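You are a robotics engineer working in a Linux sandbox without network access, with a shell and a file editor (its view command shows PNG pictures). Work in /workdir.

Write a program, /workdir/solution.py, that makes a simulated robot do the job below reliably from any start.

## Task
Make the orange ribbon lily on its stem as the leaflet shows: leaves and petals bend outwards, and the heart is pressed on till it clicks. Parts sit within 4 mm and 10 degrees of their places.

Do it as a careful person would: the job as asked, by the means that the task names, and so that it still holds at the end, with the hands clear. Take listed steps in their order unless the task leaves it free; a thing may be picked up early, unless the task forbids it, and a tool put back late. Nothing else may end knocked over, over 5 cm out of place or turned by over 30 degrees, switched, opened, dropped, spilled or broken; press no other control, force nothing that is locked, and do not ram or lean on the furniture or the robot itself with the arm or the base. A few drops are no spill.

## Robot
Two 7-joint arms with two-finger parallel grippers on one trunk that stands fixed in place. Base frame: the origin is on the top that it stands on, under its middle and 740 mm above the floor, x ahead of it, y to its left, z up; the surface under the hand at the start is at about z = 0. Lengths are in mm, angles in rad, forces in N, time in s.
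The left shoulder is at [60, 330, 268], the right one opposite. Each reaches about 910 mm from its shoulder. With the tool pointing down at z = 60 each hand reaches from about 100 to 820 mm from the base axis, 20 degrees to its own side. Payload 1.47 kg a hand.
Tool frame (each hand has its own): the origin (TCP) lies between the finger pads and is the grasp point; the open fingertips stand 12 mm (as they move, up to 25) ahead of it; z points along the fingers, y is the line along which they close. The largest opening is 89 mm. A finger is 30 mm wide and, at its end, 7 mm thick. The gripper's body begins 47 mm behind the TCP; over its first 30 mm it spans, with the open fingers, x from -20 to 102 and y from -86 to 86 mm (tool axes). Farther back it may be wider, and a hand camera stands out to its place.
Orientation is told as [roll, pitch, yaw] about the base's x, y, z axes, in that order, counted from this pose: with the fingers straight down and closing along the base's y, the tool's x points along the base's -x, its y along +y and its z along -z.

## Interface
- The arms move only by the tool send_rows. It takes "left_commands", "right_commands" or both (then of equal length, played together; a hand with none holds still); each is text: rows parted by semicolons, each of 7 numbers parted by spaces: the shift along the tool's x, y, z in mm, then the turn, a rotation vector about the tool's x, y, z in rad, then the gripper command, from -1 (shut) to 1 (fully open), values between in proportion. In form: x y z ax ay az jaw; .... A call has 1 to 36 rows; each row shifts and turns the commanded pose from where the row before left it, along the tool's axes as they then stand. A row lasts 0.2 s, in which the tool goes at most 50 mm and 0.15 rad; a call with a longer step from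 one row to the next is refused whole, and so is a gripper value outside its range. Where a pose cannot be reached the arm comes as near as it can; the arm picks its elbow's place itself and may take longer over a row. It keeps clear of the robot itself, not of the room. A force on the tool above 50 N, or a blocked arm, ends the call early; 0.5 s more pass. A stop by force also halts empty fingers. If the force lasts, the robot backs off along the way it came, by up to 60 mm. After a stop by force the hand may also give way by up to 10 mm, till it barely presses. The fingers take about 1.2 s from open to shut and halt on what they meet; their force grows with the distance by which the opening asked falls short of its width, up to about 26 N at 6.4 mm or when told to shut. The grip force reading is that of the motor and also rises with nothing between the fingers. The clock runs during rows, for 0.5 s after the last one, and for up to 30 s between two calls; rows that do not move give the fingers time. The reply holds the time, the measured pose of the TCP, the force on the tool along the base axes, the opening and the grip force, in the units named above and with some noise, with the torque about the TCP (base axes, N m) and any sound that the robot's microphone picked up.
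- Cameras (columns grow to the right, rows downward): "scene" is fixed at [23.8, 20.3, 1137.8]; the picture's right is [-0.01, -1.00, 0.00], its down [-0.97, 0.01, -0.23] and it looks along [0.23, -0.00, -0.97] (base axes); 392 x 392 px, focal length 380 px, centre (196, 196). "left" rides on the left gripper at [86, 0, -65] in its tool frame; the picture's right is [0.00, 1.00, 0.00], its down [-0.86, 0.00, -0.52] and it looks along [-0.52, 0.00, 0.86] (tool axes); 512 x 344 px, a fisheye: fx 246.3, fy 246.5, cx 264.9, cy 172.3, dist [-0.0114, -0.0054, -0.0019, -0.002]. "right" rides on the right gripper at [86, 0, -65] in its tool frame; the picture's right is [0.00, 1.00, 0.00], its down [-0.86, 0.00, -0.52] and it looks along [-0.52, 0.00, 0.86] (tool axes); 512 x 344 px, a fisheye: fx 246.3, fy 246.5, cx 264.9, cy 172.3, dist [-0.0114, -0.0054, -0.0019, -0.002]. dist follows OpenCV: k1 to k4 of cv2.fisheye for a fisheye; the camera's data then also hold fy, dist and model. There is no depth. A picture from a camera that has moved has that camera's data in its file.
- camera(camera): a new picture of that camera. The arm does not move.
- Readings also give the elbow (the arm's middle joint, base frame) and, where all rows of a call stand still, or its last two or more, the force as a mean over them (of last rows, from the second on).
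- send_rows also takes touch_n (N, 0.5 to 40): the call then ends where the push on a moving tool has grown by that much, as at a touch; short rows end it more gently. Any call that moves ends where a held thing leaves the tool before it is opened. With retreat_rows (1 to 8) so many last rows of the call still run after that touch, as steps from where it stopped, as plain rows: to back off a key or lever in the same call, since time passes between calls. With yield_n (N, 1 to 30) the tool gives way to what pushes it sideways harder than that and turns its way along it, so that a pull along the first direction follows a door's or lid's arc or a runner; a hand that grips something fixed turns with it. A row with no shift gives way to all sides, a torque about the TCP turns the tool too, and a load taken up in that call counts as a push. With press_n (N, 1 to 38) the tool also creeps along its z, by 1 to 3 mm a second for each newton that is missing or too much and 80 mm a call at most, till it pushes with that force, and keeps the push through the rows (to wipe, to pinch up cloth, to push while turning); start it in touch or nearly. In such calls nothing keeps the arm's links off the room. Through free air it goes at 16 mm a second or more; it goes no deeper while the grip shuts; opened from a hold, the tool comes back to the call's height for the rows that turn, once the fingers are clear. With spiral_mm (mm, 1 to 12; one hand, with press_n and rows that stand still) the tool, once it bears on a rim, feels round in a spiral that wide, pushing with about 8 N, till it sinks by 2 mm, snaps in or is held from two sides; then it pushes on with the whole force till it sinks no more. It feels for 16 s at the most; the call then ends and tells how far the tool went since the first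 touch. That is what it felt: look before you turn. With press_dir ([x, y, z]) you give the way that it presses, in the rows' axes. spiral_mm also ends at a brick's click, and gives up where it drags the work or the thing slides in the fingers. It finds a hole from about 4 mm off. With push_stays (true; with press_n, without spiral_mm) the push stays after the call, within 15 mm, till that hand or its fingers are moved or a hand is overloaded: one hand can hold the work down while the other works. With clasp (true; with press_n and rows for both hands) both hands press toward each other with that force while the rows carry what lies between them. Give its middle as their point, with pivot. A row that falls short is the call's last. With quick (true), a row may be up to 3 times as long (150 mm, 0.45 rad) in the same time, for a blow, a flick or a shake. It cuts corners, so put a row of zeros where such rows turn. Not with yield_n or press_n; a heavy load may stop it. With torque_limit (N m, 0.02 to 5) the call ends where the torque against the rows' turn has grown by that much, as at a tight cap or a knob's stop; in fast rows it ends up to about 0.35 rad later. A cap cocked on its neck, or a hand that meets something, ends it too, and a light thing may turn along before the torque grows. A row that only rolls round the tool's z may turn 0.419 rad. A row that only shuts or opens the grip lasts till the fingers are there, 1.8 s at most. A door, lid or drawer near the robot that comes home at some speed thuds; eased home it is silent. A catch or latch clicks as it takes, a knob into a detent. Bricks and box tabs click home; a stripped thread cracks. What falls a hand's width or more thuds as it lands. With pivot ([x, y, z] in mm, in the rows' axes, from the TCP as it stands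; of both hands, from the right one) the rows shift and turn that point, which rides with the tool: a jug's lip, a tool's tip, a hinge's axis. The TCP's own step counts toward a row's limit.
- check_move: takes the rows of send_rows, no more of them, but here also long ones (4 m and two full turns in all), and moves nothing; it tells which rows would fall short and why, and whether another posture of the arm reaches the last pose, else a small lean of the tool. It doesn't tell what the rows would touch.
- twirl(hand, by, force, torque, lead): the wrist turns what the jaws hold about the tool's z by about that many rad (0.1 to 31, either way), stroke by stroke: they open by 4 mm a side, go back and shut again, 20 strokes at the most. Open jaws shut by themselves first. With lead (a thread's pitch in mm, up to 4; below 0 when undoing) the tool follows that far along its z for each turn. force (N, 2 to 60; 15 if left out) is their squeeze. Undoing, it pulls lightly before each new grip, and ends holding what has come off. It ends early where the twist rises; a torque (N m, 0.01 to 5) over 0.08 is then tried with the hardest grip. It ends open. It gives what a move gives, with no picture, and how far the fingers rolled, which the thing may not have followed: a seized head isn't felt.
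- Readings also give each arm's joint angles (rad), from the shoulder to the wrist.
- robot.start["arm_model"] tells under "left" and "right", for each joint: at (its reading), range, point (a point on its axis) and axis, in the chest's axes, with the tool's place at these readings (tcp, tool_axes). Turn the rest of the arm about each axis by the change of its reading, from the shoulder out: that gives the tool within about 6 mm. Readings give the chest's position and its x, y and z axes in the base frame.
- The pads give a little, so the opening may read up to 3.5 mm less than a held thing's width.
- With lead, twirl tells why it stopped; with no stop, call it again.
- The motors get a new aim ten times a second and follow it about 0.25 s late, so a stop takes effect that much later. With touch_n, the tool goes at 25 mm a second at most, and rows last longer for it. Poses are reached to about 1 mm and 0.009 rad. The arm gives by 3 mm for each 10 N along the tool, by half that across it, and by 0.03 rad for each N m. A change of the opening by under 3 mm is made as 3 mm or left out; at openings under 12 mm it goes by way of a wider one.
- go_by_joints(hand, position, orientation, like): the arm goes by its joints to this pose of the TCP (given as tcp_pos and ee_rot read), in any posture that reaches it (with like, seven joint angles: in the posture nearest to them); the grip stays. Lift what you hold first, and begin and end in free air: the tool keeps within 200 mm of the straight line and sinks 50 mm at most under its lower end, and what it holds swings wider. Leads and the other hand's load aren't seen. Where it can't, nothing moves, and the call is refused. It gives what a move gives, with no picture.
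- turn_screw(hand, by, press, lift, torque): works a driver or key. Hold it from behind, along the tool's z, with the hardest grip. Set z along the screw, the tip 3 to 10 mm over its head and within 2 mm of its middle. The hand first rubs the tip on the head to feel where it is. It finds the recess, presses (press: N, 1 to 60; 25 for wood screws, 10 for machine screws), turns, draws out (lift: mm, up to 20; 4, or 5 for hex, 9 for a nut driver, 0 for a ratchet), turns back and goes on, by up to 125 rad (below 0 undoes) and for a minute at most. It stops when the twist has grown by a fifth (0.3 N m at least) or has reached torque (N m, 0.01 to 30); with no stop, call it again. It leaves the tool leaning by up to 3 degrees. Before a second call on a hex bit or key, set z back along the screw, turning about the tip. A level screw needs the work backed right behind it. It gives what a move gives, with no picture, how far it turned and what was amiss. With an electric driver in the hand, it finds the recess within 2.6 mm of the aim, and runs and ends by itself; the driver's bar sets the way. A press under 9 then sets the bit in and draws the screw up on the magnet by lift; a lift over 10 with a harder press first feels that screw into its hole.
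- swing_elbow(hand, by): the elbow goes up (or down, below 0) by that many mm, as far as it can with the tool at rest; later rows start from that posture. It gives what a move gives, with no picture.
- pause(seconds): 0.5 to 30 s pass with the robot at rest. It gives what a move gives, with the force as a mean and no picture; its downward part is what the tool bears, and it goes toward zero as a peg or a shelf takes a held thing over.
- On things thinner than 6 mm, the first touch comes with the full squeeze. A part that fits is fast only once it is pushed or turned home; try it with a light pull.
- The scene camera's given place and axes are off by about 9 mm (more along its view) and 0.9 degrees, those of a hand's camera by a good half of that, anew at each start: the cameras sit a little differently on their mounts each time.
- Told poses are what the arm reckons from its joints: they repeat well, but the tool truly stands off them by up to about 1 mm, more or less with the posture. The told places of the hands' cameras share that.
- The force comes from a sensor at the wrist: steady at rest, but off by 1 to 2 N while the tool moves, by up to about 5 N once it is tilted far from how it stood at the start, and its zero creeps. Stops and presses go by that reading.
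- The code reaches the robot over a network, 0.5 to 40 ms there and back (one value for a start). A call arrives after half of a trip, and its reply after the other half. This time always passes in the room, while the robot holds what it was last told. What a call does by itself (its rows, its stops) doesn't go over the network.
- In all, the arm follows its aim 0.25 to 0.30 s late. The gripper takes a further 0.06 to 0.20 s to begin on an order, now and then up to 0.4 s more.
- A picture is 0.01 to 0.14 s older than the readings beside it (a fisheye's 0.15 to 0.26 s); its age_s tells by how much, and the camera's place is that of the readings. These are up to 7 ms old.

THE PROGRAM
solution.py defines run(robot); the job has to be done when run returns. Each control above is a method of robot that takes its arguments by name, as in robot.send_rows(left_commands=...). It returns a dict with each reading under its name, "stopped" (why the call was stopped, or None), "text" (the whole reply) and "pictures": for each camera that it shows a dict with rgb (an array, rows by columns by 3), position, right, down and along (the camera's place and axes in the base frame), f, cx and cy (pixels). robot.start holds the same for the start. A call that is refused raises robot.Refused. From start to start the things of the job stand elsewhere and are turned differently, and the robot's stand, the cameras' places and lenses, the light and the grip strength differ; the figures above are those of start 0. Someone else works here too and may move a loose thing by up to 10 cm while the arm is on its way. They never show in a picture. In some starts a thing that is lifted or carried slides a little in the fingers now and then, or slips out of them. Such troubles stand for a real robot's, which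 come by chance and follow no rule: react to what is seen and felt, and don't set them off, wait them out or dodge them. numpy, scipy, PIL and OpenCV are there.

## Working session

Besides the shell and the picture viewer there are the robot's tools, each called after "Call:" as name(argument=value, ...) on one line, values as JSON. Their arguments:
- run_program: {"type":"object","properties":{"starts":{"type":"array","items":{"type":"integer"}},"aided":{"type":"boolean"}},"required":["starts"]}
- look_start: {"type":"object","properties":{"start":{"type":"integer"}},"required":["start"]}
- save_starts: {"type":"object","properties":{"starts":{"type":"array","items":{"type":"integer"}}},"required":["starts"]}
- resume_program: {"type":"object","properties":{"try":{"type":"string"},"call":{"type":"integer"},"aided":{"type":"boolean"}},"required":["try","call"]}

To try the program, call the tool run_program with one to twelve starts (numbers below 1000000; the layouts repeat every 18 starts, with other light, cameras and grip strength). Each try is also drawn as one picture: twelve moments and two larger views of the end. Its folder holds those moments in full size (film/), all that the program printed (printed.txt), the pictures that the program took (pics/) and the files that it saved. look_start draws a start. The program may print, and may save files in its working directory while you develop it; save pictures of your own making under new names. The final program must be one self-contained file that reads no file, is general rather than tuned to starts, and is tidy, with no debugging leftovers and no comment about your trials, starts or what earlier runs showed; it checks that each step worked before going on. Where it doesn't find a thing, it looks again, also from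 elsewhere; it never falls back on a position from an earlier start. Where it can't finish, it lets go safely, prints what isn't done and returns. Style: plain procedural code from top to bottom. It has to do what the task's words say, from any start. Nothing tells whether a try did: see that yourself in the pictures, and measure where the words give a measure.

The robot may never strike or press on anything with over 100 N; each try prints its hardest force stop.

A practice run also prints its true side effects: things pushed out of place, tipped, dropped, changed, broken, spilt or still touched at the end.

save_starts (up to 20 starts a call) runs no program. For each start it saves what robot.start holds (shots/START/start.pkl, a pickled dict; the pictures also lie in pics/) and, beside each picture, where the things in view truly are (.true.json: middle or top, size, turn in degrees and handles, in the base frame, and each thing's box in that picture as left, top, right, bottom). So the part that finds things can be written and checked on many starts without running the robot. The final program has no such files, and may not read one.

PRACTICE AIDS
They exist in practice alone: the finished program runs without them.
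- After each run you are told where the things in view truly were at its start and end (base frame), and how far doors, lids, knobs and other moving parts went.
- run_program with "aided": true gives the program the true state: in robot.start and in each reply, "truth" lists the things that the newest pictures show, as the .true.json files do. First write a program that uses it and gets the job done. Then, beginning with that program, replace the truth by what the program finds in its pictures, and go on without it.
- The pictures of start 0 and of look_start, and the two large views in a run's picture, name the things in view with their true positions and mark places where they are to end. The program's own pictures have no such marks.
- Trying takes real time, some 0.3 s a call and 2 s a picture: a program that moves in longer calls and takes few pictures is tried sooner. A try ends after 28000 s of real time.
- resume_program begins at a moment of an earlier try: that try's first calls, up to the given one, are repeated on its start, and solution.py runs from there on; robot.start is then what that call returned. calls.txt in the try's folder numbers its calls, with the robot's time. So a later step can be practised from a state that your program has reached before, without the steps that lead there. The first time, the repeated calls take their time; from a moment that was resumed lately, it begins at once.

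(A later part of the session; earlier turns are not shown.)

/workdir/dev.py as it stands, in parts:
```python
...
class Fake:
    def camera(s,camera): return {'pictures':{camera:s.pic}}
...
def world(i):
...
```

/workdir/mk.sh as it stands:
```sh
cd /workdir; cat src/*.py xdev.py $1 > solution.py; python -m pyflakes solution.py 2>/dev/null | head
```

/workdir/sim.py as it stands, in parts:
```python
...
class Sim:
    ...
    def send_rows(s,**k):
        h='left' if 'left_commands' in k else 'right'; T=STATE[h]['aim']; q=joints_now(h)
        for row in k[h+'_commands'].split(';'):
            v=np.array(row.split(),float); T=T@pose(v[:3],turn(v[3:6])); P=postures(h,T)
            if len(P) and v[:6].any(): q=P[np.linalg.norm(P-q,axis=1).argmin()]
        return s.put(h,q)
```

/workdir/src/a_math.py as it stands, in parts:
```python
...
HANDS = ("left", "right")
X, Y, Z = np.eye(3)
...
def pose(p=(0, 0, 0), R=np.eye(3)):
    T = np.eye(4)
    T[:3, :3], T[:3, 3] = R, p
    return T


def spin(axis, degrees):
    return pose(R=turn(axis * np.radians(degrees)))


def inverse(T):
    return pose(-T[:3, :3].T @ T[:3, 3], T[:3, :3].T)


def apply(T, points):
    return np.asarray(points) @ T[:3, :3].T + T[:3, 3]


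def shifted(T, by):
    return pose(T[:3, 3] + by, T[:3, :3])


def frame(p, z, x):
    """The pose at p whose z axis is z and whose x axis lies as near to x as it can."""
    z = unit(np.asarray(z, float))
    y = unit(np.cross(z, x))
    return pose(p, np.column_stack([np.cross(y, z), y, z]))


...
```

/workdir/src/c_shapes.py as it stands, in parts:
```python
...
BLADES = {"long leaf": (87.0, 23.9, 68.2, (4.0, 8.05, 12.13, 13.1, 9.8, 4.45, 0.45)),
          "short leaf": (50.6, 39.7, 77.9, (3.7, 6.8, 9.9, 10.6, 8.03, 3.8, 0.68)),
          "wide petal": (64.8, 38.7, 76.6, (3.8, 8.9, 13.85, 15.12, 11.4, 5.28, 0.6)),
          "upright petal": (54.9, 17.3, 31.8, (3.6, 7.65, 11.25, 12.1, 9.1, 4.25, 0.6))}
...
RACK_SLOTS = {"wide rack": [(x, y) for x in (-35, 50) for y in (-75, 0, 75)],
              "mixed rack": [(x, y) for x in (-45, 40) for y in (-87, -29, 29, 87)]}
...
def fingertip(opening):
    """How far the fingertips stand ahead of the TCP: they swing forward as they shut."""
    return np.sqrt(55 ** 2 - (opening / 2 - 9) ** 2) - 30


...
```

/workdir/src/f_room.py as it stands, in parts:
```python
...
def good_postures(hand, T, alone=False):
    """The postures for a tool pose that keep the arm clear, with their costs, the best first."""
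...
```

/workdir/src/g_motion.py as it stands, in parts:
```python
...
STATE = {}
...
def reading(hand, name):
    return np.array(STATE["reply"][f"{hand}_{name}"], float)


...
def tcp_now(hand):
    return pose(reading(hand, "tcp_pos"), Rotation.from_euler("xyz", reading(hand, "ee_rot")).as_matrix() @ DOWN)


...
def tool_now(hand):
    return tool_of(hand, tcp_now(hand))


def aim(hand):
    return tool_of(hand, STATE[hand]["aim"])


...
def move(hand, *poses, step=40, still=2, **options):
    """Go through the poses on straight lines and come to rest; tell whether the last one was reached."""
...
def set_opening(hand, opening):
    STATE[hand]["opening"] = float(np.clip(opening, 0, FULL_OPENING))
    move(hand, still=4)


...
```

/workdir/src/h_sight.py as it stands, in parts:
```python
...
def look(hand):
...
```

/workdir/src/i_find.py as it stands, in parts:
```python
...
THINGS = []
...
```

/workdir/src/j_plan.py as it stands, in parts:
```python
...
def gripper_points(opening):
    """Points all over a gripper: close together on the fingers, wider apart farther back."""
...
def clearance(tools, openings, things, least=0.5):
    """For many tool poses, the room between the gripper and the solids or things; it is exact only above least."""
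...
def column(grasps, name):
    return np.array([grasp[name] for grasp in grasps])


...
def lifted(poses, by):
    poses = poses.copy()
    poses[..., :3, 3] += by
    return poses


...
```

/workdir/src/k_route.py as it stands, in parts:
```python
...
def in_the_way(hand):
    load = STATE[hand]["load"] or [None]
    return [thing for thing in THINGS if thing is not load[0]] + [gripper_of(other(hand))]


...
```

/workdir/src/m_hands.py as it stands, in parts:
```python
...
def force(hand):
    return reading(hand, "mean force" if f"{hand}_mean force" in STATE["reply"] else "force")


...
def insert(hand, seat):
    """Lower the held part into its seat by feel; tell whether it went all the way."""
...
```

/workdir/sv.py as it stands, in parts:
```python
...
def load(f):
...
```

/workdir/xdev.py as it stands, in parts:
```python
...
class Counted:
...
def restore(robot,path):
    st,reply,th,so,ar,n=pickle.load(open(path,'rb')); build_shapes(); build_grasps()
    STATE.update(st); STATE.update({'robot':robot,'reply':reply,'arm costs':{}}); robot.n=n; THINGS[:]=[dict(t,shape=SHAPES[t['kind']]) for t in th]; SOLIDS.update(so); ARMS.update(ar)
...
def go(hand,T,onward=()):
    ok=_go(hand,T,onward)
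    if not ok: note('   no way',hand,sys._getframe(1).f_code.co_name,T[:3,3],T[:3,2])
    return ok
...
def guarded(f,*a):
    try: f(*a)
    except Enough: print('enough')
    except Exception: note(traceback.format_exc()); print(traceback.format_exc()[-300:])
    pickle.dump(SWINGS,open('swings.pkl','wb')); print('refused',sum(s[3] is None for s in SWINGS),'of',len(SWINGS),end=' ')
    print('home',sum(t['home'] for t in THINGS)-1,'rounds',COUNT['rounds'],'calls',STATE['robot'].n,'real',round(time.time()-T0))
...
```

```bash
cd /workdir; cat src/k_route.py; cat lg.sh; sh lg.sh 016 5 950 1010 260
```

```text
# ---------------------------------------------------------------- ways through the room

LEVERS = np.array([600, 600, 400, 450, 250, 250, 110])


def length_of(postures):
    """About how far the arm sweeps along a row of postures."""
    return np.linalg.norm(np.diff(postures, axis=0) * LEVERS, axis=1).sum()


def gripper_of(hand):
    """A gripper as a thing that stands in the way and in the view."""
    opening = round(float(reading(hand, "opening")))
    shape = mesh([box(low - 0.7, high + 0.7) for low, high in gripper_boxes(opening)])
    return dict(kind="gripper", shape=dict(shape, points=gripper_points(opening)), T=tool_now(hand))


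def in_the_way(hand):
    load = STATE[hand]["load"] or [None]
    return [thing for thing in THINGS if thing is not load[0]] + [gripper_of(other(hand))]


def room_at(hand, tools):
    """For these tool poses, the room round the gripper and its load."""
    things = in_the_way(hand)
    room = np.concatenate([clearance(tools[k:k + 4], round(float(reading(hand, "opening"))), things, -99)
                           for k in range(0, len(tools), 4)])
    if STATE[hand]["load"]:
        part, grip = STATE[hand]["load"]
        for k, T in enumerate(tools):
            points = apply(T @ grip, part["shape"]["points"][::3])
            nearest = cKDTree(points_of(things, points.mean(0))).query(points)[0].min()
            room[k] = min(room[k], nearest, solid_distance(points, [name for name in SOLIDS if name != "flower"]).min())
    return room


def line_posture(hand, start, joints, end):
    """The posture in which a straight move ends, or None if the arm can't make it or would come too near to things."""
    distance, angle = gap(start, end)
    rotation = turn_vector(start[:3, :3].T @ end[:3, :3])
    way = np.array([pose(start[:3, 3] + share * (end - start)[:3, 3], start[:3, :3] @ turn(share * rotation))
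                    for share in np.linspace(0, 1, int(distance / 20 + angle / 8) + 3)])
    track = [joints]
    for T in way[1:]:
        choices = postures(hand, T)
        if not len(choices):
            return None
        track.append(choices[np.linalg.norm(choices - track[-1], axis=1).argmin()])
        if np.abs(track[-1] - track[-2]).max() > 0.5:
            return None
    room, own = arm_room(hand, np.array(track), GRIPPER)
    if room.min() < min(10, room[0] - 2) or own.min() < min(-10, own[0] - 2):
        return None
    room = room_at(hand, way)
    return track[-1] if room.min() > min(15, 0.7 * room[0] - 0.5, 0.7 * room[-1] - 0.5) else None


def lead(hand, T, joints, obstacles):
    """A straight way from a pose near to things out into free air: its end, and the posture there."""
    best = arm_room(hand, joints[None], obstacles=obstacles)[0][0], T, joints
    for length, way in itertools.product((30, 60, 100), (Z, -T[:3, 2], unit(Z - T[:3, 2]))):
        if best[0] > 18:
            break
        end = shifted(T, length * way)
        posture = line_posture(hand, T, joints, end)
        if posture is not None:
            room = arm_room(hand, posture[None], obstacles=obstacles)[0][0]
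            best = (room, end, posture) if room > best[0] + 3 else best
    return best[1:]


def find_way(hand, start, end, obstacles, shunned):
    """Postures between which the joints can run straight from one posture to another, or None. Two trees of such
    runs grow from both ends till they meet; the shortest of a few ways is taken."""
    def room_in(joints):
        room, own = arm_room(hand, joints, obstacles=obstacles)
        over_top = -box_distance(tool_poses(hand, joints)[:, :3, 3], (30, -680, -100), (900, 680, 620))
        bends = 200 * joint_slack(hand, joints), 100 * joints[:, 3] - 40, 100 * joints[:, 1] + 120
        return np.min([room, own - 10, over_top, *bends], 0)

    ends = np.array([start, end])
    cramped = room_in(ends) - 2

    def run_on(a, b):
        way = np.linspace(a, b, int(length_of([a, b]) / 22) + 2)
        needed = np.minimum(22, (cramped + 50 * np.linalg.norm(way[:, None] - ends, axis=2)).min(1))
        free = room_in(way) > needed
        for joints in shunned:
            free &= np.linalg.norm(way - joints, axis=1) > 0.25
        return (b, True) if free.all() else (way[max(free.argmin() - 3, 0)], False)

    def grow(tree, target):
        branch = min(tree, key=lambda branch: length_of([branch[-1], target]))
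        reached, arrived = run_on(branch[-1], target)
        tree.append(branch + [reached])
        return arrived

    def shortened(stations):
        for _ in range(4):
            stations = [joints for a, b in zip(stations, stations[1:]) for joints in (a, (a + b) / 2)] + stations[-1:]
            way = [stations[-1]]
            while len(stations) > 1:
                last = len(stations) - 2
                stations = stations[:1 + next(k for k in range(last + 1) if k == last or run_on(way[-1], stations[k])[1])]
                way.append(stations[-1])
            stations = way
        return stations

    if run_on(start, end)[1]:
        return [start, end]
    ways, trees = [], ([[start]], [[end]])
    for attempt in range(300):
        spread = min(0.25 + len(trees[0]) / 60, 1.0)
        grow(trees[attempt % 2], start + (end - start) * STATE["chance"].random() + STATE["chance"].normal(0, spread, 7))
        if grow(trees[1 - attempt % 2], trees[attempt % 2][-1][-1]):
            ways.append(shortened(trees[0][-1] + trees[1][-1][-2::-1]))
            trees = [[start]], [[end]]
        if len(ways) > 2 or ways and attempt > 100:
            break
    return min(ways, key=length_of, default=None)


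def swing_on(hand, start, end, T=None):
    """Run the joints straight to a posture, in legs in which the tool stays near its straight line; return None, or
    else the posture that wasn't reached."""
    tools = tool_poses(hand, np.linspace(start, end, 9))
    track, span = tools[:, :3, 3], np.abs(end - start).max()
    astray = np.linalg.norm(track - np.linspace(track[0], track[-1], 9), axis=1).max()
    if astray < 120 and track[:, 2].min() > min(track[0, 2], track[-1, 2]) - 30:
        if swing(hand, tools[-1] if T is None else T, end):
            return None if np.abs(joints_now(hand) - end).max() < 0.4 else end
        if gap(aim(hand), tools[0])[0] > 15:
            swing(hand, tools[0], start)
            return end
        if span < 0.4 or np.abs(joints_now(hand) - start).max() > 0.3:
            return end
    middle = (start + end) / 2
    failed = swing_on(hand, start, middle)
    return swing_on(hand, middle, end, T) if failed is None else failed


def travel(hand, T, joints):
    """Go out into free air, over by the joints and in again to a pose, in a given posture."""
    things = [thing for thing in in_the_way(hand)[:-1] if "beads" in thing["shape"]]
    obstacles = cKDTree(np.vstack([(0, 0, -1000), *(apply(thing["T"], thing["shape"]["points"][::3]) for thing in things)]))
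    entry, posture = lead(hand, T, joints, obstacles)
    shunned = []
    for _ in range(3):
        start = lead(hand, aim(hand), joints_now(hand), obstacles)[0]
        if gap(start, aim(hand))[0] > 1:
            move(hand, start, step=25)
        way = find_way(hand, joints_now(hand), posture, obstacles, shunned)
        if way is None:
            if DEBUG: note('   no path', hand, joints_now(hand), posture, arm_room(hand, np.array([joints_now(hand), posture]), obstacles=obstacles))
            return False
        for k in range(1, len(way)):
            failed = swing_on(hand, way[k - 1], way[k], entry if k == len(way) - 1 else None)
            if failed is not None:
                shunned.append(failed)
                break
        else:
            return move(hand, T, step=25)
    return False


def go(hand, T, onward=()):
    """Go to a pose in free air, and tell whether that worked and the onward poses are in reach from there."""
    choices, costs = good_postures(hand, onward[-1] if len(onward) else T)
    distance, angle = gap(aim(hand), T)
    posture = line_posture(hand, aim(hand), joints_now(hand), T) if distance < 200 and angle < 45 else None
    if posture is not None and np.any((np.abs(choices - posture).max(1) < 0.5) & (costs < min(costs, default=0) + 1.5)):
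        if reachable(hand, T, *onward) and move(hand, T):
            return True
    tried, there = [], good_postures(hand, T)[0]
    for joints in choices[np.argsort(costs + 0.25 * np.linalg.norm(choices - joints_now(hand), axis=1))]:
        if len(there) and len(tried) < 3 and all(np.abs(joints - earlier).max() > 0.6 for earlier in tried):
            posture = there[np.linalg.norm(there - joints, axis=1).argmin()]
            if np.abs(posture - joints).max() < 0.9:
                tried.append(joints)
                if travel(hand, T, posture) and (not len(onward) or reachable(hand, *onward)):
                    return True
    for tool in (T, *onward):
        STATE["arm costs"][pose_key(hand, tool)] = arm_cost(hand, tool) + 3
    return False


def park(hand):
    T = resting_pose(hand)
    return gap(aim(hand), T)[0] < 5 or travel(hand, T, STATE[hand]["resting"]) or go(hand, T)


def look_at(hand, points, distance, elevations, earlier=(), handy=None):
    """Take a picture of these points from a free side, unlike the earlier views; None if the hand gets to none."""
    target = points.mean(0)
    sights = np.array([apply(spin(Z, azimuth) @ spin(Y, -elevation), X)
                       for azimuth in range(0, 360, 15) for elevation in elevations])
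    things = in_the_way(hand)
    cover = triangles_of([(thing["shape"], thing["T"]) for thing in things if thing["kind"] not in RACK_SLOTS])
    cost = np.array([np.mean(crossings(target + distance * sight, points + 4 * sight, cover), 1) @ (2, 6) for sight in sights])
    for view in earlier:
        sine = np.linalg.norm(np.cross(sights, unit(view["camera"][:3, 3] - target)), axis=1)
        cost += 8 * np.maximum(0, 0.8 - sine) / len(earlier) ** 0.5
    rolls = np.array([spin(Z, roll) @ inverse(mount(hand)) for roll in range(0, 360, 30)])
    tools = np.concatenate([frame(target + distance * sight, -sight, np.cross(sight, Z)) @ rolls for sight in sights])
    handy = aim(hand) if handy is None else handy
    turning = np.arccos(np.clip((np.einsum("nij,ij->n", tools[:, :3, :3], handy[:3, :3]) - 1) / 2, -1, 1))
    cost = np.repeat(cost, len(rolls)) + 0.7 * turning + 0.5 * lean_cost(tools)
    order = np.argsort(cost)[:400]
    order = order[clearance(tools[order], round(float(reading(hand, "opening"))), things, 20) > 20]
    options = []
    for k in order:
        if len(options) > 3 and cost[k] > sorted(options)[1][0] - 0.5:
            break
        posture_costs = good_postures(hand, tools[k])[1]
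        if len(posture_costs):
            options.append((cost[k] + posture_costs[0], k))
    for _, k in sorted(options)[:6]:
        if go(hand, tools[k]):
            return look(hand)
    return None
# lg.sh run start [from to]
f=runs/$(printf %03d $1)_start$2/log.txt
grep -v -e 'heap' -e 'no way' -e REFUSED -e 'no path' -e '^ *\[' -e '^ \[' $f | awk -v a=${3:-0} -v b=${4:-99999} '$1>=a && $1<=b' | sed -e 's/  */ /g' -e 's/np.float64//g' -e 's/np.True_/T/g' -e 's/np.False_/F/g' | cut -c1-${5:-230}
```

```bash
cd /workdir; sh lg.sh 16 5 950 1010 260; sed -n 960,985p runs/016_start5/calls.txt | cut -c1-200
```

```text
 954 1692 refit wide petal 0.88 [ 78.5 179.91] [ 61.45 433.04 1.36]
 954 1692 above -0.94
 954 1702 plan None
 954 1703 PART wide petal [340.97 327.3 30.37] slot 0
 964 1717 rack 0.71 [-1.79 0.18 0.59]
 964 1717 refit wide petal 0.91 [0.72 0.44] [339.16 327.61 31.06]
 964 1717 above 0.68
 964 1721 plan ('left', True, (4.5), (29.1), array([-0. , -0.01, -1. ]))
 969 1725 still there wide petal 0.94 [177. 184.] [0.38 0.09 0.17]
 974 1727 at grasp [0.14 0.02 0.15] [-0.17 -0.1 0.31] 36.7 37.0
 975 1728 gripped [ 0.92 -0.42 0.74] 29.2 29.1 27.6
 976 1729 holding left 29.2 2.5
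 977 1735 STOPPED go_by_joints stopped (left hand): the held thing left the tool; the commanded pose is now the measured one
 977 1735 SLIPPED OUT wide petal [410.91 188.27 169.49]
 982 1740 PART wide petal [ 61.45 433.04 2.3 ] 1
 994 1764 refit wide petal 0.86 [1.35 0.26] [ 61.12 432.66 1.21]
 994 1764 above -1.2
 994 1771 plan None
 994 1772 PART wide petal [410.91 188.27 15. ] 2
960 1592.8 s send_rows
961 1592.8 s camera
962 1597.0 s go_by_joints
963 1598.2 s send_rows
964 1598.2 s camera
965 1604.3 s go_by_joints
966 1605.5 s send_rows
967 1605.5 s check_move
968 1607.6 s send_rows
969 1607.6 s camera
970 1610.3 s send_rows
971 1611.4 s send_rows
972 1612.5 s send_rows
973 1613.7 s send_rows
974 1614.8 s send_rows
975 1617.1 s send_rows
976 1618.9 s send_rows
977 1621.5 s go_by_joints
978 1623.2 s go_by_joints
979 1626.0 s go_by_joints
980 1627.2 s go_by_joints
981 1628.3 s send_rows
982 1628.3 s check_move
983 1635.4 s send_rows
984 1637.8 s go_by_joints
985 1639.9 s go_by_joints
```

```bash
cd /workdir; for s in 0 1 2 4 5 6 7 9 12 14; do grep -A9 'PART.*slot' runs/016_start$s/log.txt | grep -e gripped | awk -v s=$s '{print s,$0}' | sed 's/  */ /g'; done | head -90; cat x9.py
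```

```text
0 308 737 gripped [-0.19 -0.33 -0.03] 23.5 23.6 26.1
0 523 1031 gripped [-0.02 0.19 0.26] 21.1 20.2 26.3
0 1310 2167 gripped [-0.39 0.53 0.22] 29.7 29.1 25.8
0 1770 2846 gripped [-0.01 -0.14 -0.02] 21.6 21.2 26.0
0 1832 2912 gripped [-0.01 0.09 0.09] 21.6 21.2 25.7
1 207 565 gripped [ 0.04 -0.12 0.23] 23.1 22.9 27.7
1 368 806 gripped [0.15 0.15 0.33] 20.8 20.2 27.8
1 1015 1583 gripped [-0.05 0.13 0.14] 29.2 29.1 27.9
1 1460 2411 gripped [ 0.2 -0.05 0.21] 22.1 21.2 27.8
1 1528 2490 gripped [0.1 0.14 0.03] 22.1 21.2 27.8
2 233 640 gripped [-0.03 -0.03 0.01] 24.0 23.6 27.6
2 419 900 gripped [0.09 0. 0.21] 20.8 20.2 28.1
2 1094 1761 gripped [0.28 0.02 0.01] 28.5 27.3 27.9
2 1495 2567 gripped [0.17 0.37 0.16] 24.3 24.5 28.4
2 1574 2675 gripped [-0.08 0.13 -0.08] 21.1 21.2 28.3
4 218 593 gripped [-0.12 -0.06 0.18] 24.9 24.9 25.1
4 596 1413 gripped [-0.03 -0.01 0.42] 20.9 20.2 25.0
5 207 607 gripped [0.27 0.25 0.04] 24.3 23.6 28.0
5 317 794 gripped [ 0.12 -0.4 0.57] 20.8 20.2 27.5
5 975 1728 gripped [ 0.92 -0.42 0.74] 29.2 29.1 27.6
6 206 541 gripped [0.06 0.54 0.04] 24.0 23.6 27.5
6 418 849 gripped [-0.01 0.04 0.18] 21.1 20.2 28.0
7 218 605 gripped [ 0.41 -0.05 -0.15] 23.5 23.6 24.0
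7 357 807 gripped [ 0.09 -0.22 0.31] 20.9 20.2 24.1
7 999 1718 gripped [-0.13 -0.04 0.44] 29.5 29.1 24.0
7 1845 3406 gripped [ 0.23 0.09 -0.28] 21.1 21.2 23.6
7 1912 3494 gripped [-0.06 -0.09 0.05] 22.3 21.2 24.1
9 211 583 gripped [ 0.08 -0.03 0.15] 23.9 23.6 27.8
9 397 883 gripped [ 0.12 -0.36 0.23] 21.3 20.2 27.8
9 1105 1956 gripped [0.02 0.09 0.31] 30.4 30.5 28.0
9 1172 2034 gripped [ 0.24 -0.08 0.09] 29.6 29.1 28.1
9 1830 3010 gripped [-0.33 0.43 0.56] 21.7 21.2 28.2
9 1919 3176 gripped [0.24 0.18 0.26] 21.7 21.2 27.9
12 223 596 gripped [ 0.04 -0.04 0.1 ] 22.8 22.9 22.4
12 440 910 gripped [-0.03 0.07 0.02] 20.9 20.2 21.9
12 1211 1948 gripped [-0.15 0.08 0.22] 29.3 29.1 22.1
12 1516 2438 gripped [ 0.05 -0.07 0.31] 24.4 24.5 21.9
12 1584 2525 gripped [ 0.1 -0.2 0.06] 21.1 21.2 21.9
14 204 592 gripped [ 0.04 -0.03 0.28] 24.5 23.6 23.9
14 390 877 gripped [0.37 0.38 0.16] 20.6 20.2 23.2
14 983 1725 gripped [-0.21 0.27 -0.23] 29.0 29.1 23.5
14 1324 2240 gripped [0.11 0.1 0.31] 24.5 24.5 23.5
14 1402 2332 gripped [0.24 0.03 0.19] 22.0 21.2 23.6
LIMIT.update(fail=4,time=1700)
LIMIT['skip']=('long leaf','short leaf','wide petal','upright petal')
_ph=press_home
def press_home(hand,part,seat):
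    checkpoint(f"ph{STATE['robot'].n:05d}"); note('PRESS',hand)
    _ph(hand,part,seat)
    base=aim(hand); top=seat['T'][:3,3]
    for roll in (0,30,60):
        R=spin(Z,roll)@pose(R=base[:3,:3]); out=[]
        set_opening(hand,32)
        if not reachable(hand,pose(top+70*Z)@R): continue
        move(hand,pose(top+70*Z)@R)
        for h in ((39,37,35,33,31,28,24,20) if roll==0 else (37,34,28)):
            move(hand,pose(top+(h+fingertip(22))*Z)@R,step=10)
            STATE[hand]['opening']=0; move(hand,still=7); out.append((h,round(apply(tool_now(hand),fingertip(float(reading(hand,'opening')))*Z)[2]-top[2],1).item(),float(reading(hand,'opening')),force(hand).round(1).tolist())); set_opening(hand,32)
        note('PROBE',roll,out)
        move(hand,pose(top+90*Z)@R)
```

```bash
cd /workdir; cp solution.py sol016.py; cat > solution.py <<'E'
import numpy as np
np.set_printoptions(precision=2,suppress=True,linewidth=200)
def run(robot):
    def row(x,y,z,a=0,b=0,c=0):
        r=robot.send_rows(left_commands=f"{x} {y} {z} {a} {b} {c} -1; 0 0 0 0 0 0 -1; 0 0 0 0 0 0 -1")
        print((x,y,z,a,b,c),np.array(r['left_tcp_pos']),np.array(r.get('left_mean force',r['left_force'])),np.array(r['left_moment']),r['left_opening'],r['stopped'])
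        return r
    print(robot.start['left_ee_rot'])
    row(0,0,0)
    for k in range(16): row(0,0,-1)
    robot.camera(camera='left'); robot.camera(camera='scene')
E
```

```text
(no output)
```

Call:
resume_program(try="016_start5", call=975)

```text
start 5: the program ran to its end; ended at 1643 s after 19 calls; force stops 0; side effects: lily outer1 is still touched; picture: runs/017_start5/film.png
truly, at the start (base frame, mm): flower pot middle [324.0, 68.0, 86.0], turned 10.0 degrees; long satin leaf middle [512.0, -124.0, 2.0], turned -36.0 degrees; long satin leaf middle [427.0, -121.0, 41.0], turned 0.0 degrees; short satin leaf middle [417.0, -179.0, 25.0], turned 0.0 degrees; short satin leaf middle [499.0, -61.0, 4.0], turned 158.0 degrees; large petal ring middle [203.0, 371.0, 14.0], turned 176.0 degrees; wide satin petal middle [61.0, 431.0, 1.0], turned -23.0 degrees; wide satin petal middle [339.0, 326.0, 30.0], turned -90.0 degrees; wide satin petal middle [618.0, 465.0, 1.0], turned -77.0 degrees; wide satin petal middle [368.0, 557.0, 1.0], turned 165.0 degrees; wide satin petal middle [168.0, 194.0, 1.0], turned -30.0 degrees; wide satin petal middle [398.0, 208.0, 1.0], turned 9.0 degrees; small petal ring middle [423.0, 474.0, 21.0], turned -81.0 degrees; upright satin petal middle [143.0, 12.0, 2.0], turned 15.0 degrees; upright satin petal middle [323.0, -121.0, 38.0], turned 0.0 degrees; upright satin petal middle [323.0, -179.0, 38.0], turned 0.0 degrees
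truly, at the end (base frame, mm): flower pot middle [324.0, 68.0, 86.0], turned 10.0 degrees; long satin leaf middle [375.0, 77.0, 80.0], turned 10.0 degrees; long satin leaf middle [272.0, 59.0, 80.0], turned -170.0 degrees; wide satin petal middle [61.0, 431.0, 1.0], turned -23.0 degrees; wide satin petal middle [338.0, 325.0, 45.0], turned -90.0 degrees; wide satin petal middle [384.0, 179.0, 17.0], turned -119.0 degrees; wide satin petal middle [307.0, -21.0, 25.0], turned 92.0 degrees; wide satin petal middle [383.0, 25.0, 17.0], turned -93.0 degrees; upright satin petal middle [322.0, -121.0, 38.0], turned 1.0 degrees; upright satin petal middle [322.0, -179.0, 38.0], turned 1.0 degrees; outer petal board middle [354.0, 387.0, 17.0], turned -90.0 degrees; shipping label middle [215.0, -600.0, 75.0], turned -90.0 degrees; lily leaflet middle [633.0, 133.0, 133.0], turned -90.0 degrees; label feeder middle [241.0, -600.0, 38.0], turned -90.0 degrees; hair clip box middle [110.0, -555.0, 16.0], turned -90.0 degrees; brown carton left top flap middle [205.0, -790.0, 8.0], turned to 0.0 degrees (shut 90.0, open 0.0)
truly, parts that move: brown carton left top flap turns from 90 (shut) to 0 (open) degrees: 0 at the start, 0 to 0 on the way, 0 at the end
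[0.0, -0.004, -1.571]
(0, 0, 0, 0, 0, 0) [338.  313.3  69.4] [ 1.96 -0.71  1.01] [ 0.05 -0.05 -0.03] 29.2 None
(0, 0, -1, 0, 0, 0) [337.8 313.4  69.5] [ 0.79  0.03 -0.05] [0.01 0.05 0.01] 29.2 None
(0, 0, -1, 0, 0, 0) [337.9 313.3  70.4] [ 0.21  0.21 -1.22] [-0.04  0.06  0.  ] 29.2 None
(0, 0, -1, 0, 0, 0) [337.6 313.2  71.2] [ 0.38  0.11 -1.46] [-0.04  0.06  0.  ] 29.2 None
(0, 0, -1, 0, 0, 0) [337.6 312.8  72.2] [ 0.38 -0.58 -3.49] [-0.07  0.03 -0.01] 29.2 None
(0, 0, -1, 0, 0, 0) [338.2 313.6  73.4] [-0.65 -0.72 -3.54] [-0.1   0.03  0.02] 29.2 None
(0, 0, -1, 0, 0, 0) [337.8 313.2  74.3] [ 0.06  0.46 -4.11] [-0.1   0.    0.01] 29.2 None
(0, 0, -1, 0, 0, 0) [337.7 313.5  75.3] [ 0.27  0.28 -3.98] [-0.07  0.04  0.  ] 29.2 None
(0, 0, -1, 0, 0, 0) [338.5 312.7  76.7] [ 0.01  0.2  -4.11] [-0.06  0.02  0.03] 29.2 None
(0, 0, -1, 0, 0, 0) [338.3 312.8  77.4] [-0.27  0.32 -4.05] [-0.06 -0.04  0.02] 29.2 None
(0, 0, -1, 0, 0, 0) [338.1 312.8  78.9] [ 0.18  0.16 -3.96] [-0.03  0.04  0.02] 29.2 None
(0, 0, -1, 0, 0, 0) [337.8 313.1  79.7] [ 0.38  0.59 -4.39] [-0.07  0.04  0.01] 29.2 None
(0, 0, -1, 0, 0, 0) [337.9 312.9  80.6] [ 0.53  0.3  -4.35] [-0.06  0.08  0.01] 29.2 None
(0, 0, -1, 0, 0, 0) [337.6 312.9  81.4] [ 0.52  0.48 -4.58] [-0.08  0.09  0.  ] 29.2 None
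(0, 0, -1, 0, 0, 0) [337.7 313.   82.3] [ 0.28  0.32 -4.47] [-0.05  0.03  0.  ] 29.2 None
(0, 0, -1, 0, 0, 0) [337.6 312.9  83.2] [ 0.26  0.53 -4.22] [-0.06  0.01  0.  ] 29.2 None
(0, 0, -1, 0, 0, 0) [337.8 313.4  84.6] [-0.63 -0.33 -4.09] [-0.07 -0.01  0.02] 29.2 None
```

```bash
cd /workdir; cat cpl.py | head -30; cat > /tmp/a.py <<'E'
import pickle,numpy as np,glob
np.set_printoptions(precision=3,suppress=True)
for f in sorted(glob.glob('/workdir/runs/016_start5/shots/0096*')):
    v,th,st,c=pickle.load(open(f,'rb'))
    print(f,th[0]['kind']);print(th[0]['T'])
    for s in st:
        if 'rack' in s['kind']: print(s['kind'],s['T'])
E
python /tmp/a.py
```

```text
from dev import *
class R: n=0
def cp(run,start,n=None):
    fs=sorted(glob.glob(f'/workdir/runs/{run:03d}_start{start}/cp/0*.pkl')); f=fs[-1] if n is None else [f for f in fs if int(f[-9:-4])<=n][-1]
    st,reply,th,so,ar,n=pickle.load(open(f,'rb'))
    if not SHAPES: build_shapes()
    if not GRASPS: build_grasps()
    STATE.update(st); STATE.update({'reply':reply,'arm costs':{}}); THINGS[:]=[dict(t,shape=SHAPES[t['kind']]) for t in th]; SOLIDS.clear(); SOLIDS.update(so); ARMS.update(ar)
    for t in THINGS:
        if 'seat' in t: t['seat']=dict(t['seat'],base=the(t['seat']['base']['kind']))
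    return n
def near(*xy): return min(THINGS,key=lambda t:np.linalg.norm(middle_of(t)[:len(xy)]-xy))
/workdir/runs/016_start5/shots/00964_refit.pkl wide petal
[[ -0.      1.      0.001 339.146]
 [ -1.     -0.      0.005 353.347]
 [  0.005  -0.001   1.      4.677]
 [  0.      0.      0.      1.   ]]
wide rack [[  1.      0.001   0.001 355.023]
 [ -0.001   1.     -0.    391.094]
 [ -0.001   0.      1.      0.763]
 [  0.      0.      0.      1.   ]]
```

```bash
cd /workdir; python sv.py 420 150 16/5:964r; ls runs/017_start5/pics
```

```text
1055_left.json
1055_left.png
1056_scene.json
1056_scene.png
```

View /workdir/v/a.png

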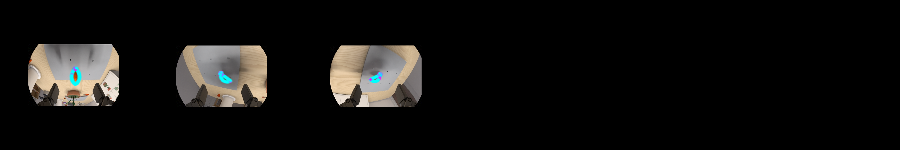

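```bash
cd /workdir; python sv.py 200 500 16/5:964r; python - <<'E'
from PIL import Image
a=Image.open('v/a.png'); print(a.size); a.crop((0,0,1500,500)).save('v/a.png')
E
```

```text
(1500, 500)
```

View /workdir/v/a.png

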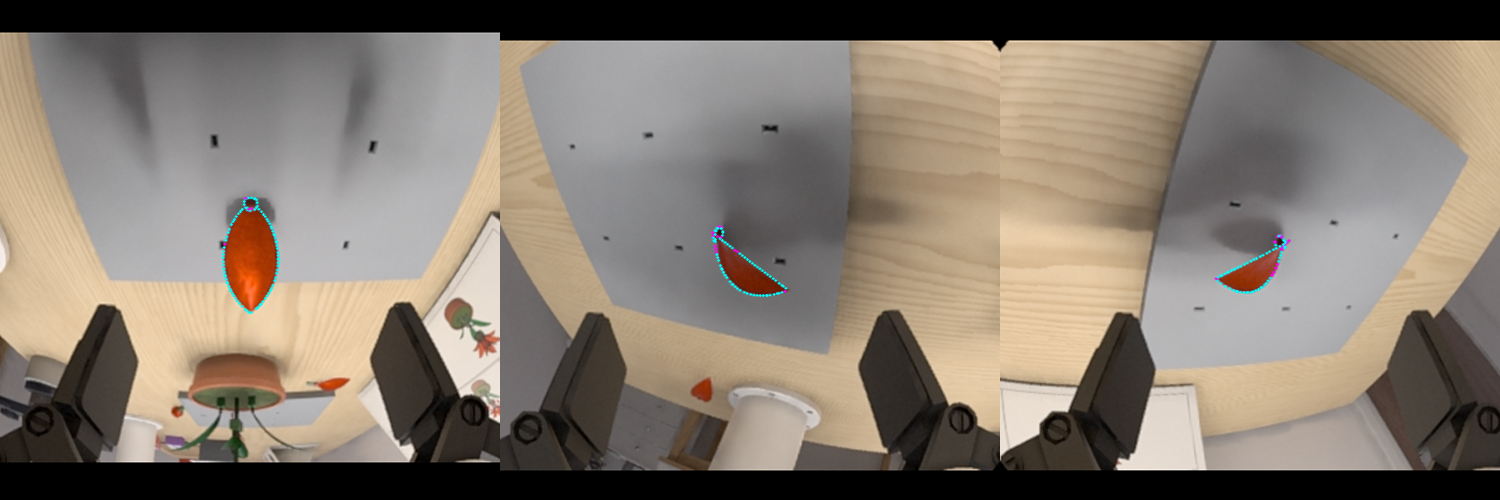

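```bash
cd /workdir; cat truth.py | head -30; grep -n "def world" -A16 dev.py; ls cache | head -30
```

```text
import json,sys
def things(i):
    out={}
    for c in ['scene','left','right']:
        for t in json.load(open(f'/workdir/shots/{i}/pics/000_{c}.true.json'))['things']:
            out[(t['name'],tuple(t['centre']))]=t
    return [out[k] for k in sorted(out)]
if __name__=='__main__':
    for i in sys.argv[1:]:
        print('start',i)
        for t in things(i):
            print('  ',{k:v for k,v in t.items() if k not in('box','size')} if len(t)>7 else (t['name'],t['centre'],t['yaw'],t['tilt'],t['foot_top_z']))
60:def world(i):
61-    V=scene(i); THINGS.extend(thing_at(*t) for t in pickle.load(open(f'/workdir/cache/parts{i}.pkl','rb')))
62-    for p in THINGS[3:]:
63-        W=apply(p['T'],p['shape']['V']); 
64-        if abs(W[:,2].min())<2.5: p['T'][2,3]-=W[:,2].min()-.3
65-        if p['kind']=='heart': p['T']=frame(p['T'][:3,3],p['T'][:3,2],Z)
66-    mark_solids(); SOLIDS.pop('unknown')
67-    if not GRASPS: build_grasps()
68-    return V
cal0.pkl
cal1.pkl
cal10.pkl
cal11.pkl
cal12.pkl
cal13.pkl
cal14.pkl
cal15.pkl
cal16.pkl
cal17.pkl
cal2.pkl
cal3.pkl
cal4.pkl
cal5.pkl
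cal6.pkl
cal7.pkl
cal8.pkl
cal9.pkl
p_large ring.pkl
p_long leaf.pkl
p_pot.pkl
p_short leaf.pkl
p_small ring.pkl
p_upright petal.pkl
p_wide petal.pkl
parts0.pkl
parts1.pkl
parts10.pkl
parts11.pkl
parts12.pkl
```

```bash
cd /workdir; cat > /tmp/a.py <<'E'
import sys; sys.path.insert(0,'/workdir')
from dev import *
for i in range(18):
    THINGS.clear(); world(i); out=[]
    for p in THINGS[3:]:
        if p['kind'] in BLADES and p['T'][2,2]>.9:
            r=min(THINGS[1:3],key=lambda r:np.linalg.norm(r['T'][:3,3]-p['T'][:3,3]))
            l=apply(inverse(r['T']),p['T'][:3,3]); d=np.linalg.norm(np.array(RACK_SLOTS[r['kind']])-l[:2],axis=1).min()
            out.append(f"{p['kind'][:2]}:{d:.0f}"+(f"({l[0]:.0f},{l[1]:.0f},{l[2]:.1f})" if d>4 else ''))
    print(i,*out)
E
OMP_NUM_THREADS=1 python /tmp/a.py
```

```text
0 wi:0 up:2 up:2 sh:2 lo:2
1 wi:1 up:2 up:2 sh:2 lo:1
2 wi:1 up:2 up:2 sh:2 lo:1
3 wi:0 up:1 up:1 sh:1 lo:1
4 wi:0 up:2 up:2 sh:2 lo:2
5 wi:42(-16,-38,2.5) up:0 up:0 sh:0 lo:1
6 wi:1 up:0 up:0 sh:0 lo:1
7 wi:1 up:2 up:2 sh:2 lo:1
8 wi:1 up:1 up:1 sh:1 lo:1
9 wi:1 wi:1 up:0 up:0 sh:0 lo:1
10 wi:41(-7,-30,0.1) up:1 up:1 sh:1 lo:2
11 wi:1 wi:0 up:0 up:0 sh:1 lo:1
12 wi:1 up:2 sh:2 lo:2
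13 wi:0 up:1 up:1 sh:0 lo:0
14 wi:0 up:0 up:0 sh:1 lo:1
15 wi:2 up:1 up:1 sh:1 lo:1
16 wi:1 up:1 up:1 sh:1 lo:1
17 wi:1 up:2 up:2 lo:2 sh:2
```

```bash
cd /workdir; cat > solution.py <<'E'
import numpy as np
np.set_printoptions(precision=2,suppress=True,linewidth=200)
def run(robot):
    piv=[40,1.1,60.4]
    def rows(*rs):
        r=robot.send_rows(left_commands='; '.join(' '.join(map(str,q))+' -1' for q in [*rs,[0]*6,[0]*6]),pivot=piv)
        f=np.array(r.get('left_mean force',r['left_force']))
        print(rs[0],np.array(r['left_tcp_pos']),np.array(r['left_ee_rot']),f,np.array(r['left_moment']),r['left_opening'],r['stopped'] or '')
        return f
    f=rows([0]*6); up=0
    for k in range(40):
        if f[2]>-1.5:
            f=rows([0,0,-1,0,0,0]); piv[2]+=.5; up+=1
        else:
            f=rows([0,0,0,.12,0,0],[0]*6,[0,0,0,-.12,0,0],[0,0,0,-.12,0,0],[0]*6,[0,0,0,.12,0,0])
        if up>14: break
    robot.camera(camera='left'); robot.camera(camera='scene')
E
```

```text
(no output)
```

Call:
resume_program(try="016_start5", call=975)

```text
start 5: the program ran to its end; ended at 1706 s after 43 calls; force stops 0; side effects: none; picture: runs/018_start5/film.png
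truly, at the start (base frame, mm): flower pot middle [324.0, 68.0, 86.0], turned 10.0 degrees; long satin leaf middle [512.0, -124.0, 2.0], turned -36.0 degrees; long satin leaf middle [427.0, -121.0, 41.0], turned 0.0 degrees; short satin leaf middle [417.0, -179.0, 25.0], turned 0.0 degrees; short satin leaf middle [499.0, -61.0, 4.0], turned 158.0 degrees; large petal ring middle [203.0, 371.0, 14.0], turned 176.0 degrees; wide satin petal middle [61.0, 431.0, 1.0], turned -23.0 degrees; wide satin petal middle [339.0, 326.0, 30.0], turned -90.0 degrees; wide satin petal middle [618.0, 465.0, 1.0], turned -77.0 degrees; wide satin petal middle [368.0, 557.0, 1.0], turned 165.0 degrees; wide satin petal middle [168.0, 194.0, 1.0], turned -30.0 degrees; wide satin petal middle [398.0, 208.0, 1.0], turned 9.0 degrees; small petal ring middle [423.0, 474.0, 21.0], turned -81.0 degrees; upright satin petal middle [143.0, 12.0, 2.0], turned 15.0 degrees; upright satin petal middle [323.0, -121.0, 38.0], turned 0.0 degrees; upright satin petal middle [323.0, -179.0, 38.0], turned 0.0 degrees
truly, at the end (base frame, mm): flower pot middle [324.0, 68.0, 86.0], turned 10.0 degrees; long satin leaf middle [375.0, 77.0, 80.0], turned 10.0 degrees; wide satin petal middle [61.0, 431.0, 1.0], turned -23.0 degrees; wide satin petal middle [319.0, 354.0, 30.0], turned -87.0 degrees; wide satin petal middle [384.0, 179.0, 17.0], turned -119.0 degrees; upright satin petal middle [143.0, 12.0, 2.0], turned 15.0 degrees; upright satin petal middle [322.0, -121.0, 38.0], turned 1.0 degrees; upright satin petal middle [322.0, -179.0, 38.0], turned 1.0 degrees; outer petal board middle [317.0, 418.0, 7.0], turned -87.0 degrees; shipping label middle [215.0, -600.0, 75.0], turned -90.0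 degrees; lily leaflet middle [633.0, 133.0, 133.0], turned -90.0 degrees; label feeder middle [241.0, -600.0, 38.0], turned -90.0 degrees; hair clip box middle [110.0, -555.0, 16.0], turned -90.0 degrees; brown carton left top flap middle [205.0, -790.0, 8.0], turned to 0.0 degrees (shut 90.0, open 0.0); carton leaflet middle [509.0, -900.0, 133.0], turned -90.0 degrees; satin leaf box middle [102.0, -645.0, 14.0], turned -91.0 degrees
truly, parts that move: brown carton left top flap turns from 90 (shut) to 0 (open) degrees: 0 at the start, 0 to 0 on the way, 0 at the end
-0.96 -0.39 -2.63] [ 0.   -0.28  0.09] 16.5 
[0, 0, 0, 0.12, 0, 0] [337.3 313.6  72.2] [ 0.   -0.   -1.57] [-1.72 -0.94 -2.  ] [-0.03 -0.33  0.1 ] 15.1 
[0, 0, 0, 0.12, 0, 0] [338.1 312.8  72.7] [-0.   -0.   -1.57] [-1.4  -1.02 -2.05] [ 0.02 -0.31  0.11] 14.0 
[0, 0, 0, 0.12, 0, 0] [337.6 312.6  72.4] [ 0.    0.   -1.57] [-1.44 -1.41 -1.77] [ 0.06 -0.31  0.1 ] 12.7 
[0, 0, 0, 0.12, 0, 0] [337.2 313.   71.9] [ 0.    0.   -1.57] [-0.81 -0.68 -1.82] [ 0.07 -0.3   0.1 ] 11.6 
[0, 0, 0, 0.12, 0, 0] [336.9 313.   72.8] [ 0.01 -0.   -1.57] [-1.79 -1.67 -1.64] [ 0.12 -0.35  0.11] 10.5 
[0, 0, 0, 0.12, 0, 0] [337.1 313.1  72.5] [ 0.01  0.   -1.56] [-1.35 -1.69 -1.4 ] [ 0.12 -0.39  0.06] 9.7 
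[0, 0, -1, 0, 0, 0] [337.7 313.3  72.7] [ 0.   -0.01 -1.57] [-0.68 -0.92 -2.92] [-0.05 -0.26  0.03] 9.7 
[0, 0, 0, 0.12, 0, 0] [337.8 313.7  73.2] [ 0.   -0.   -1.57] [-0.79 -1.16 -2.07] [-0.02 -0.23  0.04] 8.9 
[0, 0, 0, 0.12, 0, 0] [337.6 312.7  72.9] [ 0.    0.   -1.57] [-1.09 -0.99 -2.28] [-0.16 -0.27  0.07] 8.1 
[0, 0, 0, 0.12, 0, 0] [337.6 312.8  73. ] [ 0.    0.   -1.56] [-0.87 -1.64 -2.27] [ 0.03 -0.25  0.1 ] 7.6 
[0, 0, 0, 0.12, 0, 0] [337.8 313.1  73.4] [ 0.   -0.   -1.57] [-0.14 -0.66 -3.41] [-0.07 -0.17  0.04] 7.6 
[0, 0, 0, 0.12, 0, 0] [337.7 313.3  73.9] [ 0.   -0.01 -1.58] [-0.27 -0.49 -3.92] [-0.19 -0.2   0.  ] 7.6 
[0, 0, 0, 0.12, 0, 0] [337.9 312.8  73.5] [ 0.    0.   -1.58] [-0.15 -0.65 -3.39] [-0.05  0.    0.02] 6.5 
[0, 0, 0, 0.12, 0, 0] [337.2 312.4  73.6] [-0.    0.   -1.57] [-0.07 -1.02 -2.59] [-0.08  0.   -0.04] 4.3 
[0, 0, 0, 0.12, 0, 0] [337.1 312.9  73.6] [-0.    0.   -1.57] [-0.4  -0.02 -3.14] [ 0.01 -0.06 -0.01] 3.5 
[0, 0, 0, 0.12, 0, 0] [337.7 312.6  73.3] [-0.01  0.01 -1.57] [-0.2  -0.04 -3.32] [ 0.   -0.05 -0.02] 3.2 
[0, 0, 0, 0.12, 0, 0] [337.5 312.6  73. ] [-0.    0.   -1.57] [-0.16 -0.16 -3.18] [ 0.06  0.   -0.02] 2.7 
[0, 0, 0, 0.12, 0, 0] [337.2 313.1  73.3] [ 0.   -0.01 -1.57] [-0.55 -0.88 -2.87] [ 0.   -0.08 -0.02] 2.4 
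[0, 0, 0, 0.12, 0, 0] [337.5 313.1  73.1] [ 0.   -0.01 -1.57] [-0.26 -0.92 -3.07] [ 0.01 -0.02 -0.01] 1.6 
[0, 0, 0, 0.12, 0, 0] [337.4 312.4  73.5] [ 0.   -0.01 -1.57] [-0.17 -1.68 -0.78] [ 0.06 -0.02 -0.02] 0.0 stopped in row 8 (left hand): the held thing left the tool; the commanded pose is now the measured one
[0, 0, -1, 0, 0, 0] [337.4 312.4  74.4] [ 0.   -0.01 -1.57] [ 0.16 -0.59 -0.46] [ 0.05  0.05 -0.02] 0.0 
[0, 0, -1, 0, 0, 0] [337.4 312.4  75.4] [ 0.   -0.01 -1.57] [ 0.15 -0.44  0.22] [ 0.04  0.03 -0.03] 0.0
```

```bash
cd /workdir; cat > x10.py <<'E'
def run(robot): guarded(exp,Counted(robot))
def exp(robot):
    restore(robot,'/workdir/runs/016_start5/cp/00954.pkl'); STATE['reply']=robot.start
    for h in HANDS: STATE[h]['aim']=tcp_now(h)
    STATE['left']['opening']=0.0
    foot=np.array([339.1,353.3,14.])
    opts=[]
    for dx,dy,yaw,lean,az in itertools.product(range(-90,91,30),range(-60,61,30),range(0,360,45),(0,25,45,60),(60,90,120)):
        way=apply(spin(Z,az)@spin(Y,90-lean),X)
        T=frame(foot+(dx,dy,0),way,Z+X*.01)@spin(Z,yaw)@pose(-fingertip(0)*Z)
        T=shifted(T,(14-apply(T,gripper_points(0))[:,2].min())*Z)
        opts.append(dict(tool=T,cost=np.hypot(dx,dy)/20+lean/30))
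    tools=column(opts,'tool'); room=clearance(lifted(tools,8*Z),0,in_the_way('right'))
    opts=sorted([o for o,r in zip(opts,room) if r>6],key=cost_of); print(len(opts))
    n=0
    for o in opts:
        if len(good_postures('right',o['tool'])[0]) and len(good_postures('right',shifted(o['tool'],30*Z))[0]):
            n+=1
            print(o['cost'],o['tool'][:3,3],o['tool'][:3,2])
            if go('right',shifted(o['tool'],30*Z),(o['tool'],)): break
            if n>6: return
    else: print('none'); return
    set_opening('right',0); move('right',shifted(o['tool'],2*Z),step=10,touch_n=4)
    move('right',still=15,press_n=30,press_dir=(-Z@o['tool'][:3,:3]).tolist(),push_stays=True)
    print(force('right'))
    for k in range(30):
        move('left',shifted(aim('left'),Z))
        print(k,tool_now('left')[:3,3],force('left'),reading('left','opening'),reading('right','force'),STATE['reply']['stopped'] or '')
        if force('left')[2]<-42 or STATE['reply']['stopped'] or k>3 and force('left')[2]>-1: break
    look('left'); look('right')
E
sh mk.sh x10.py
```

```text
(no output)
```

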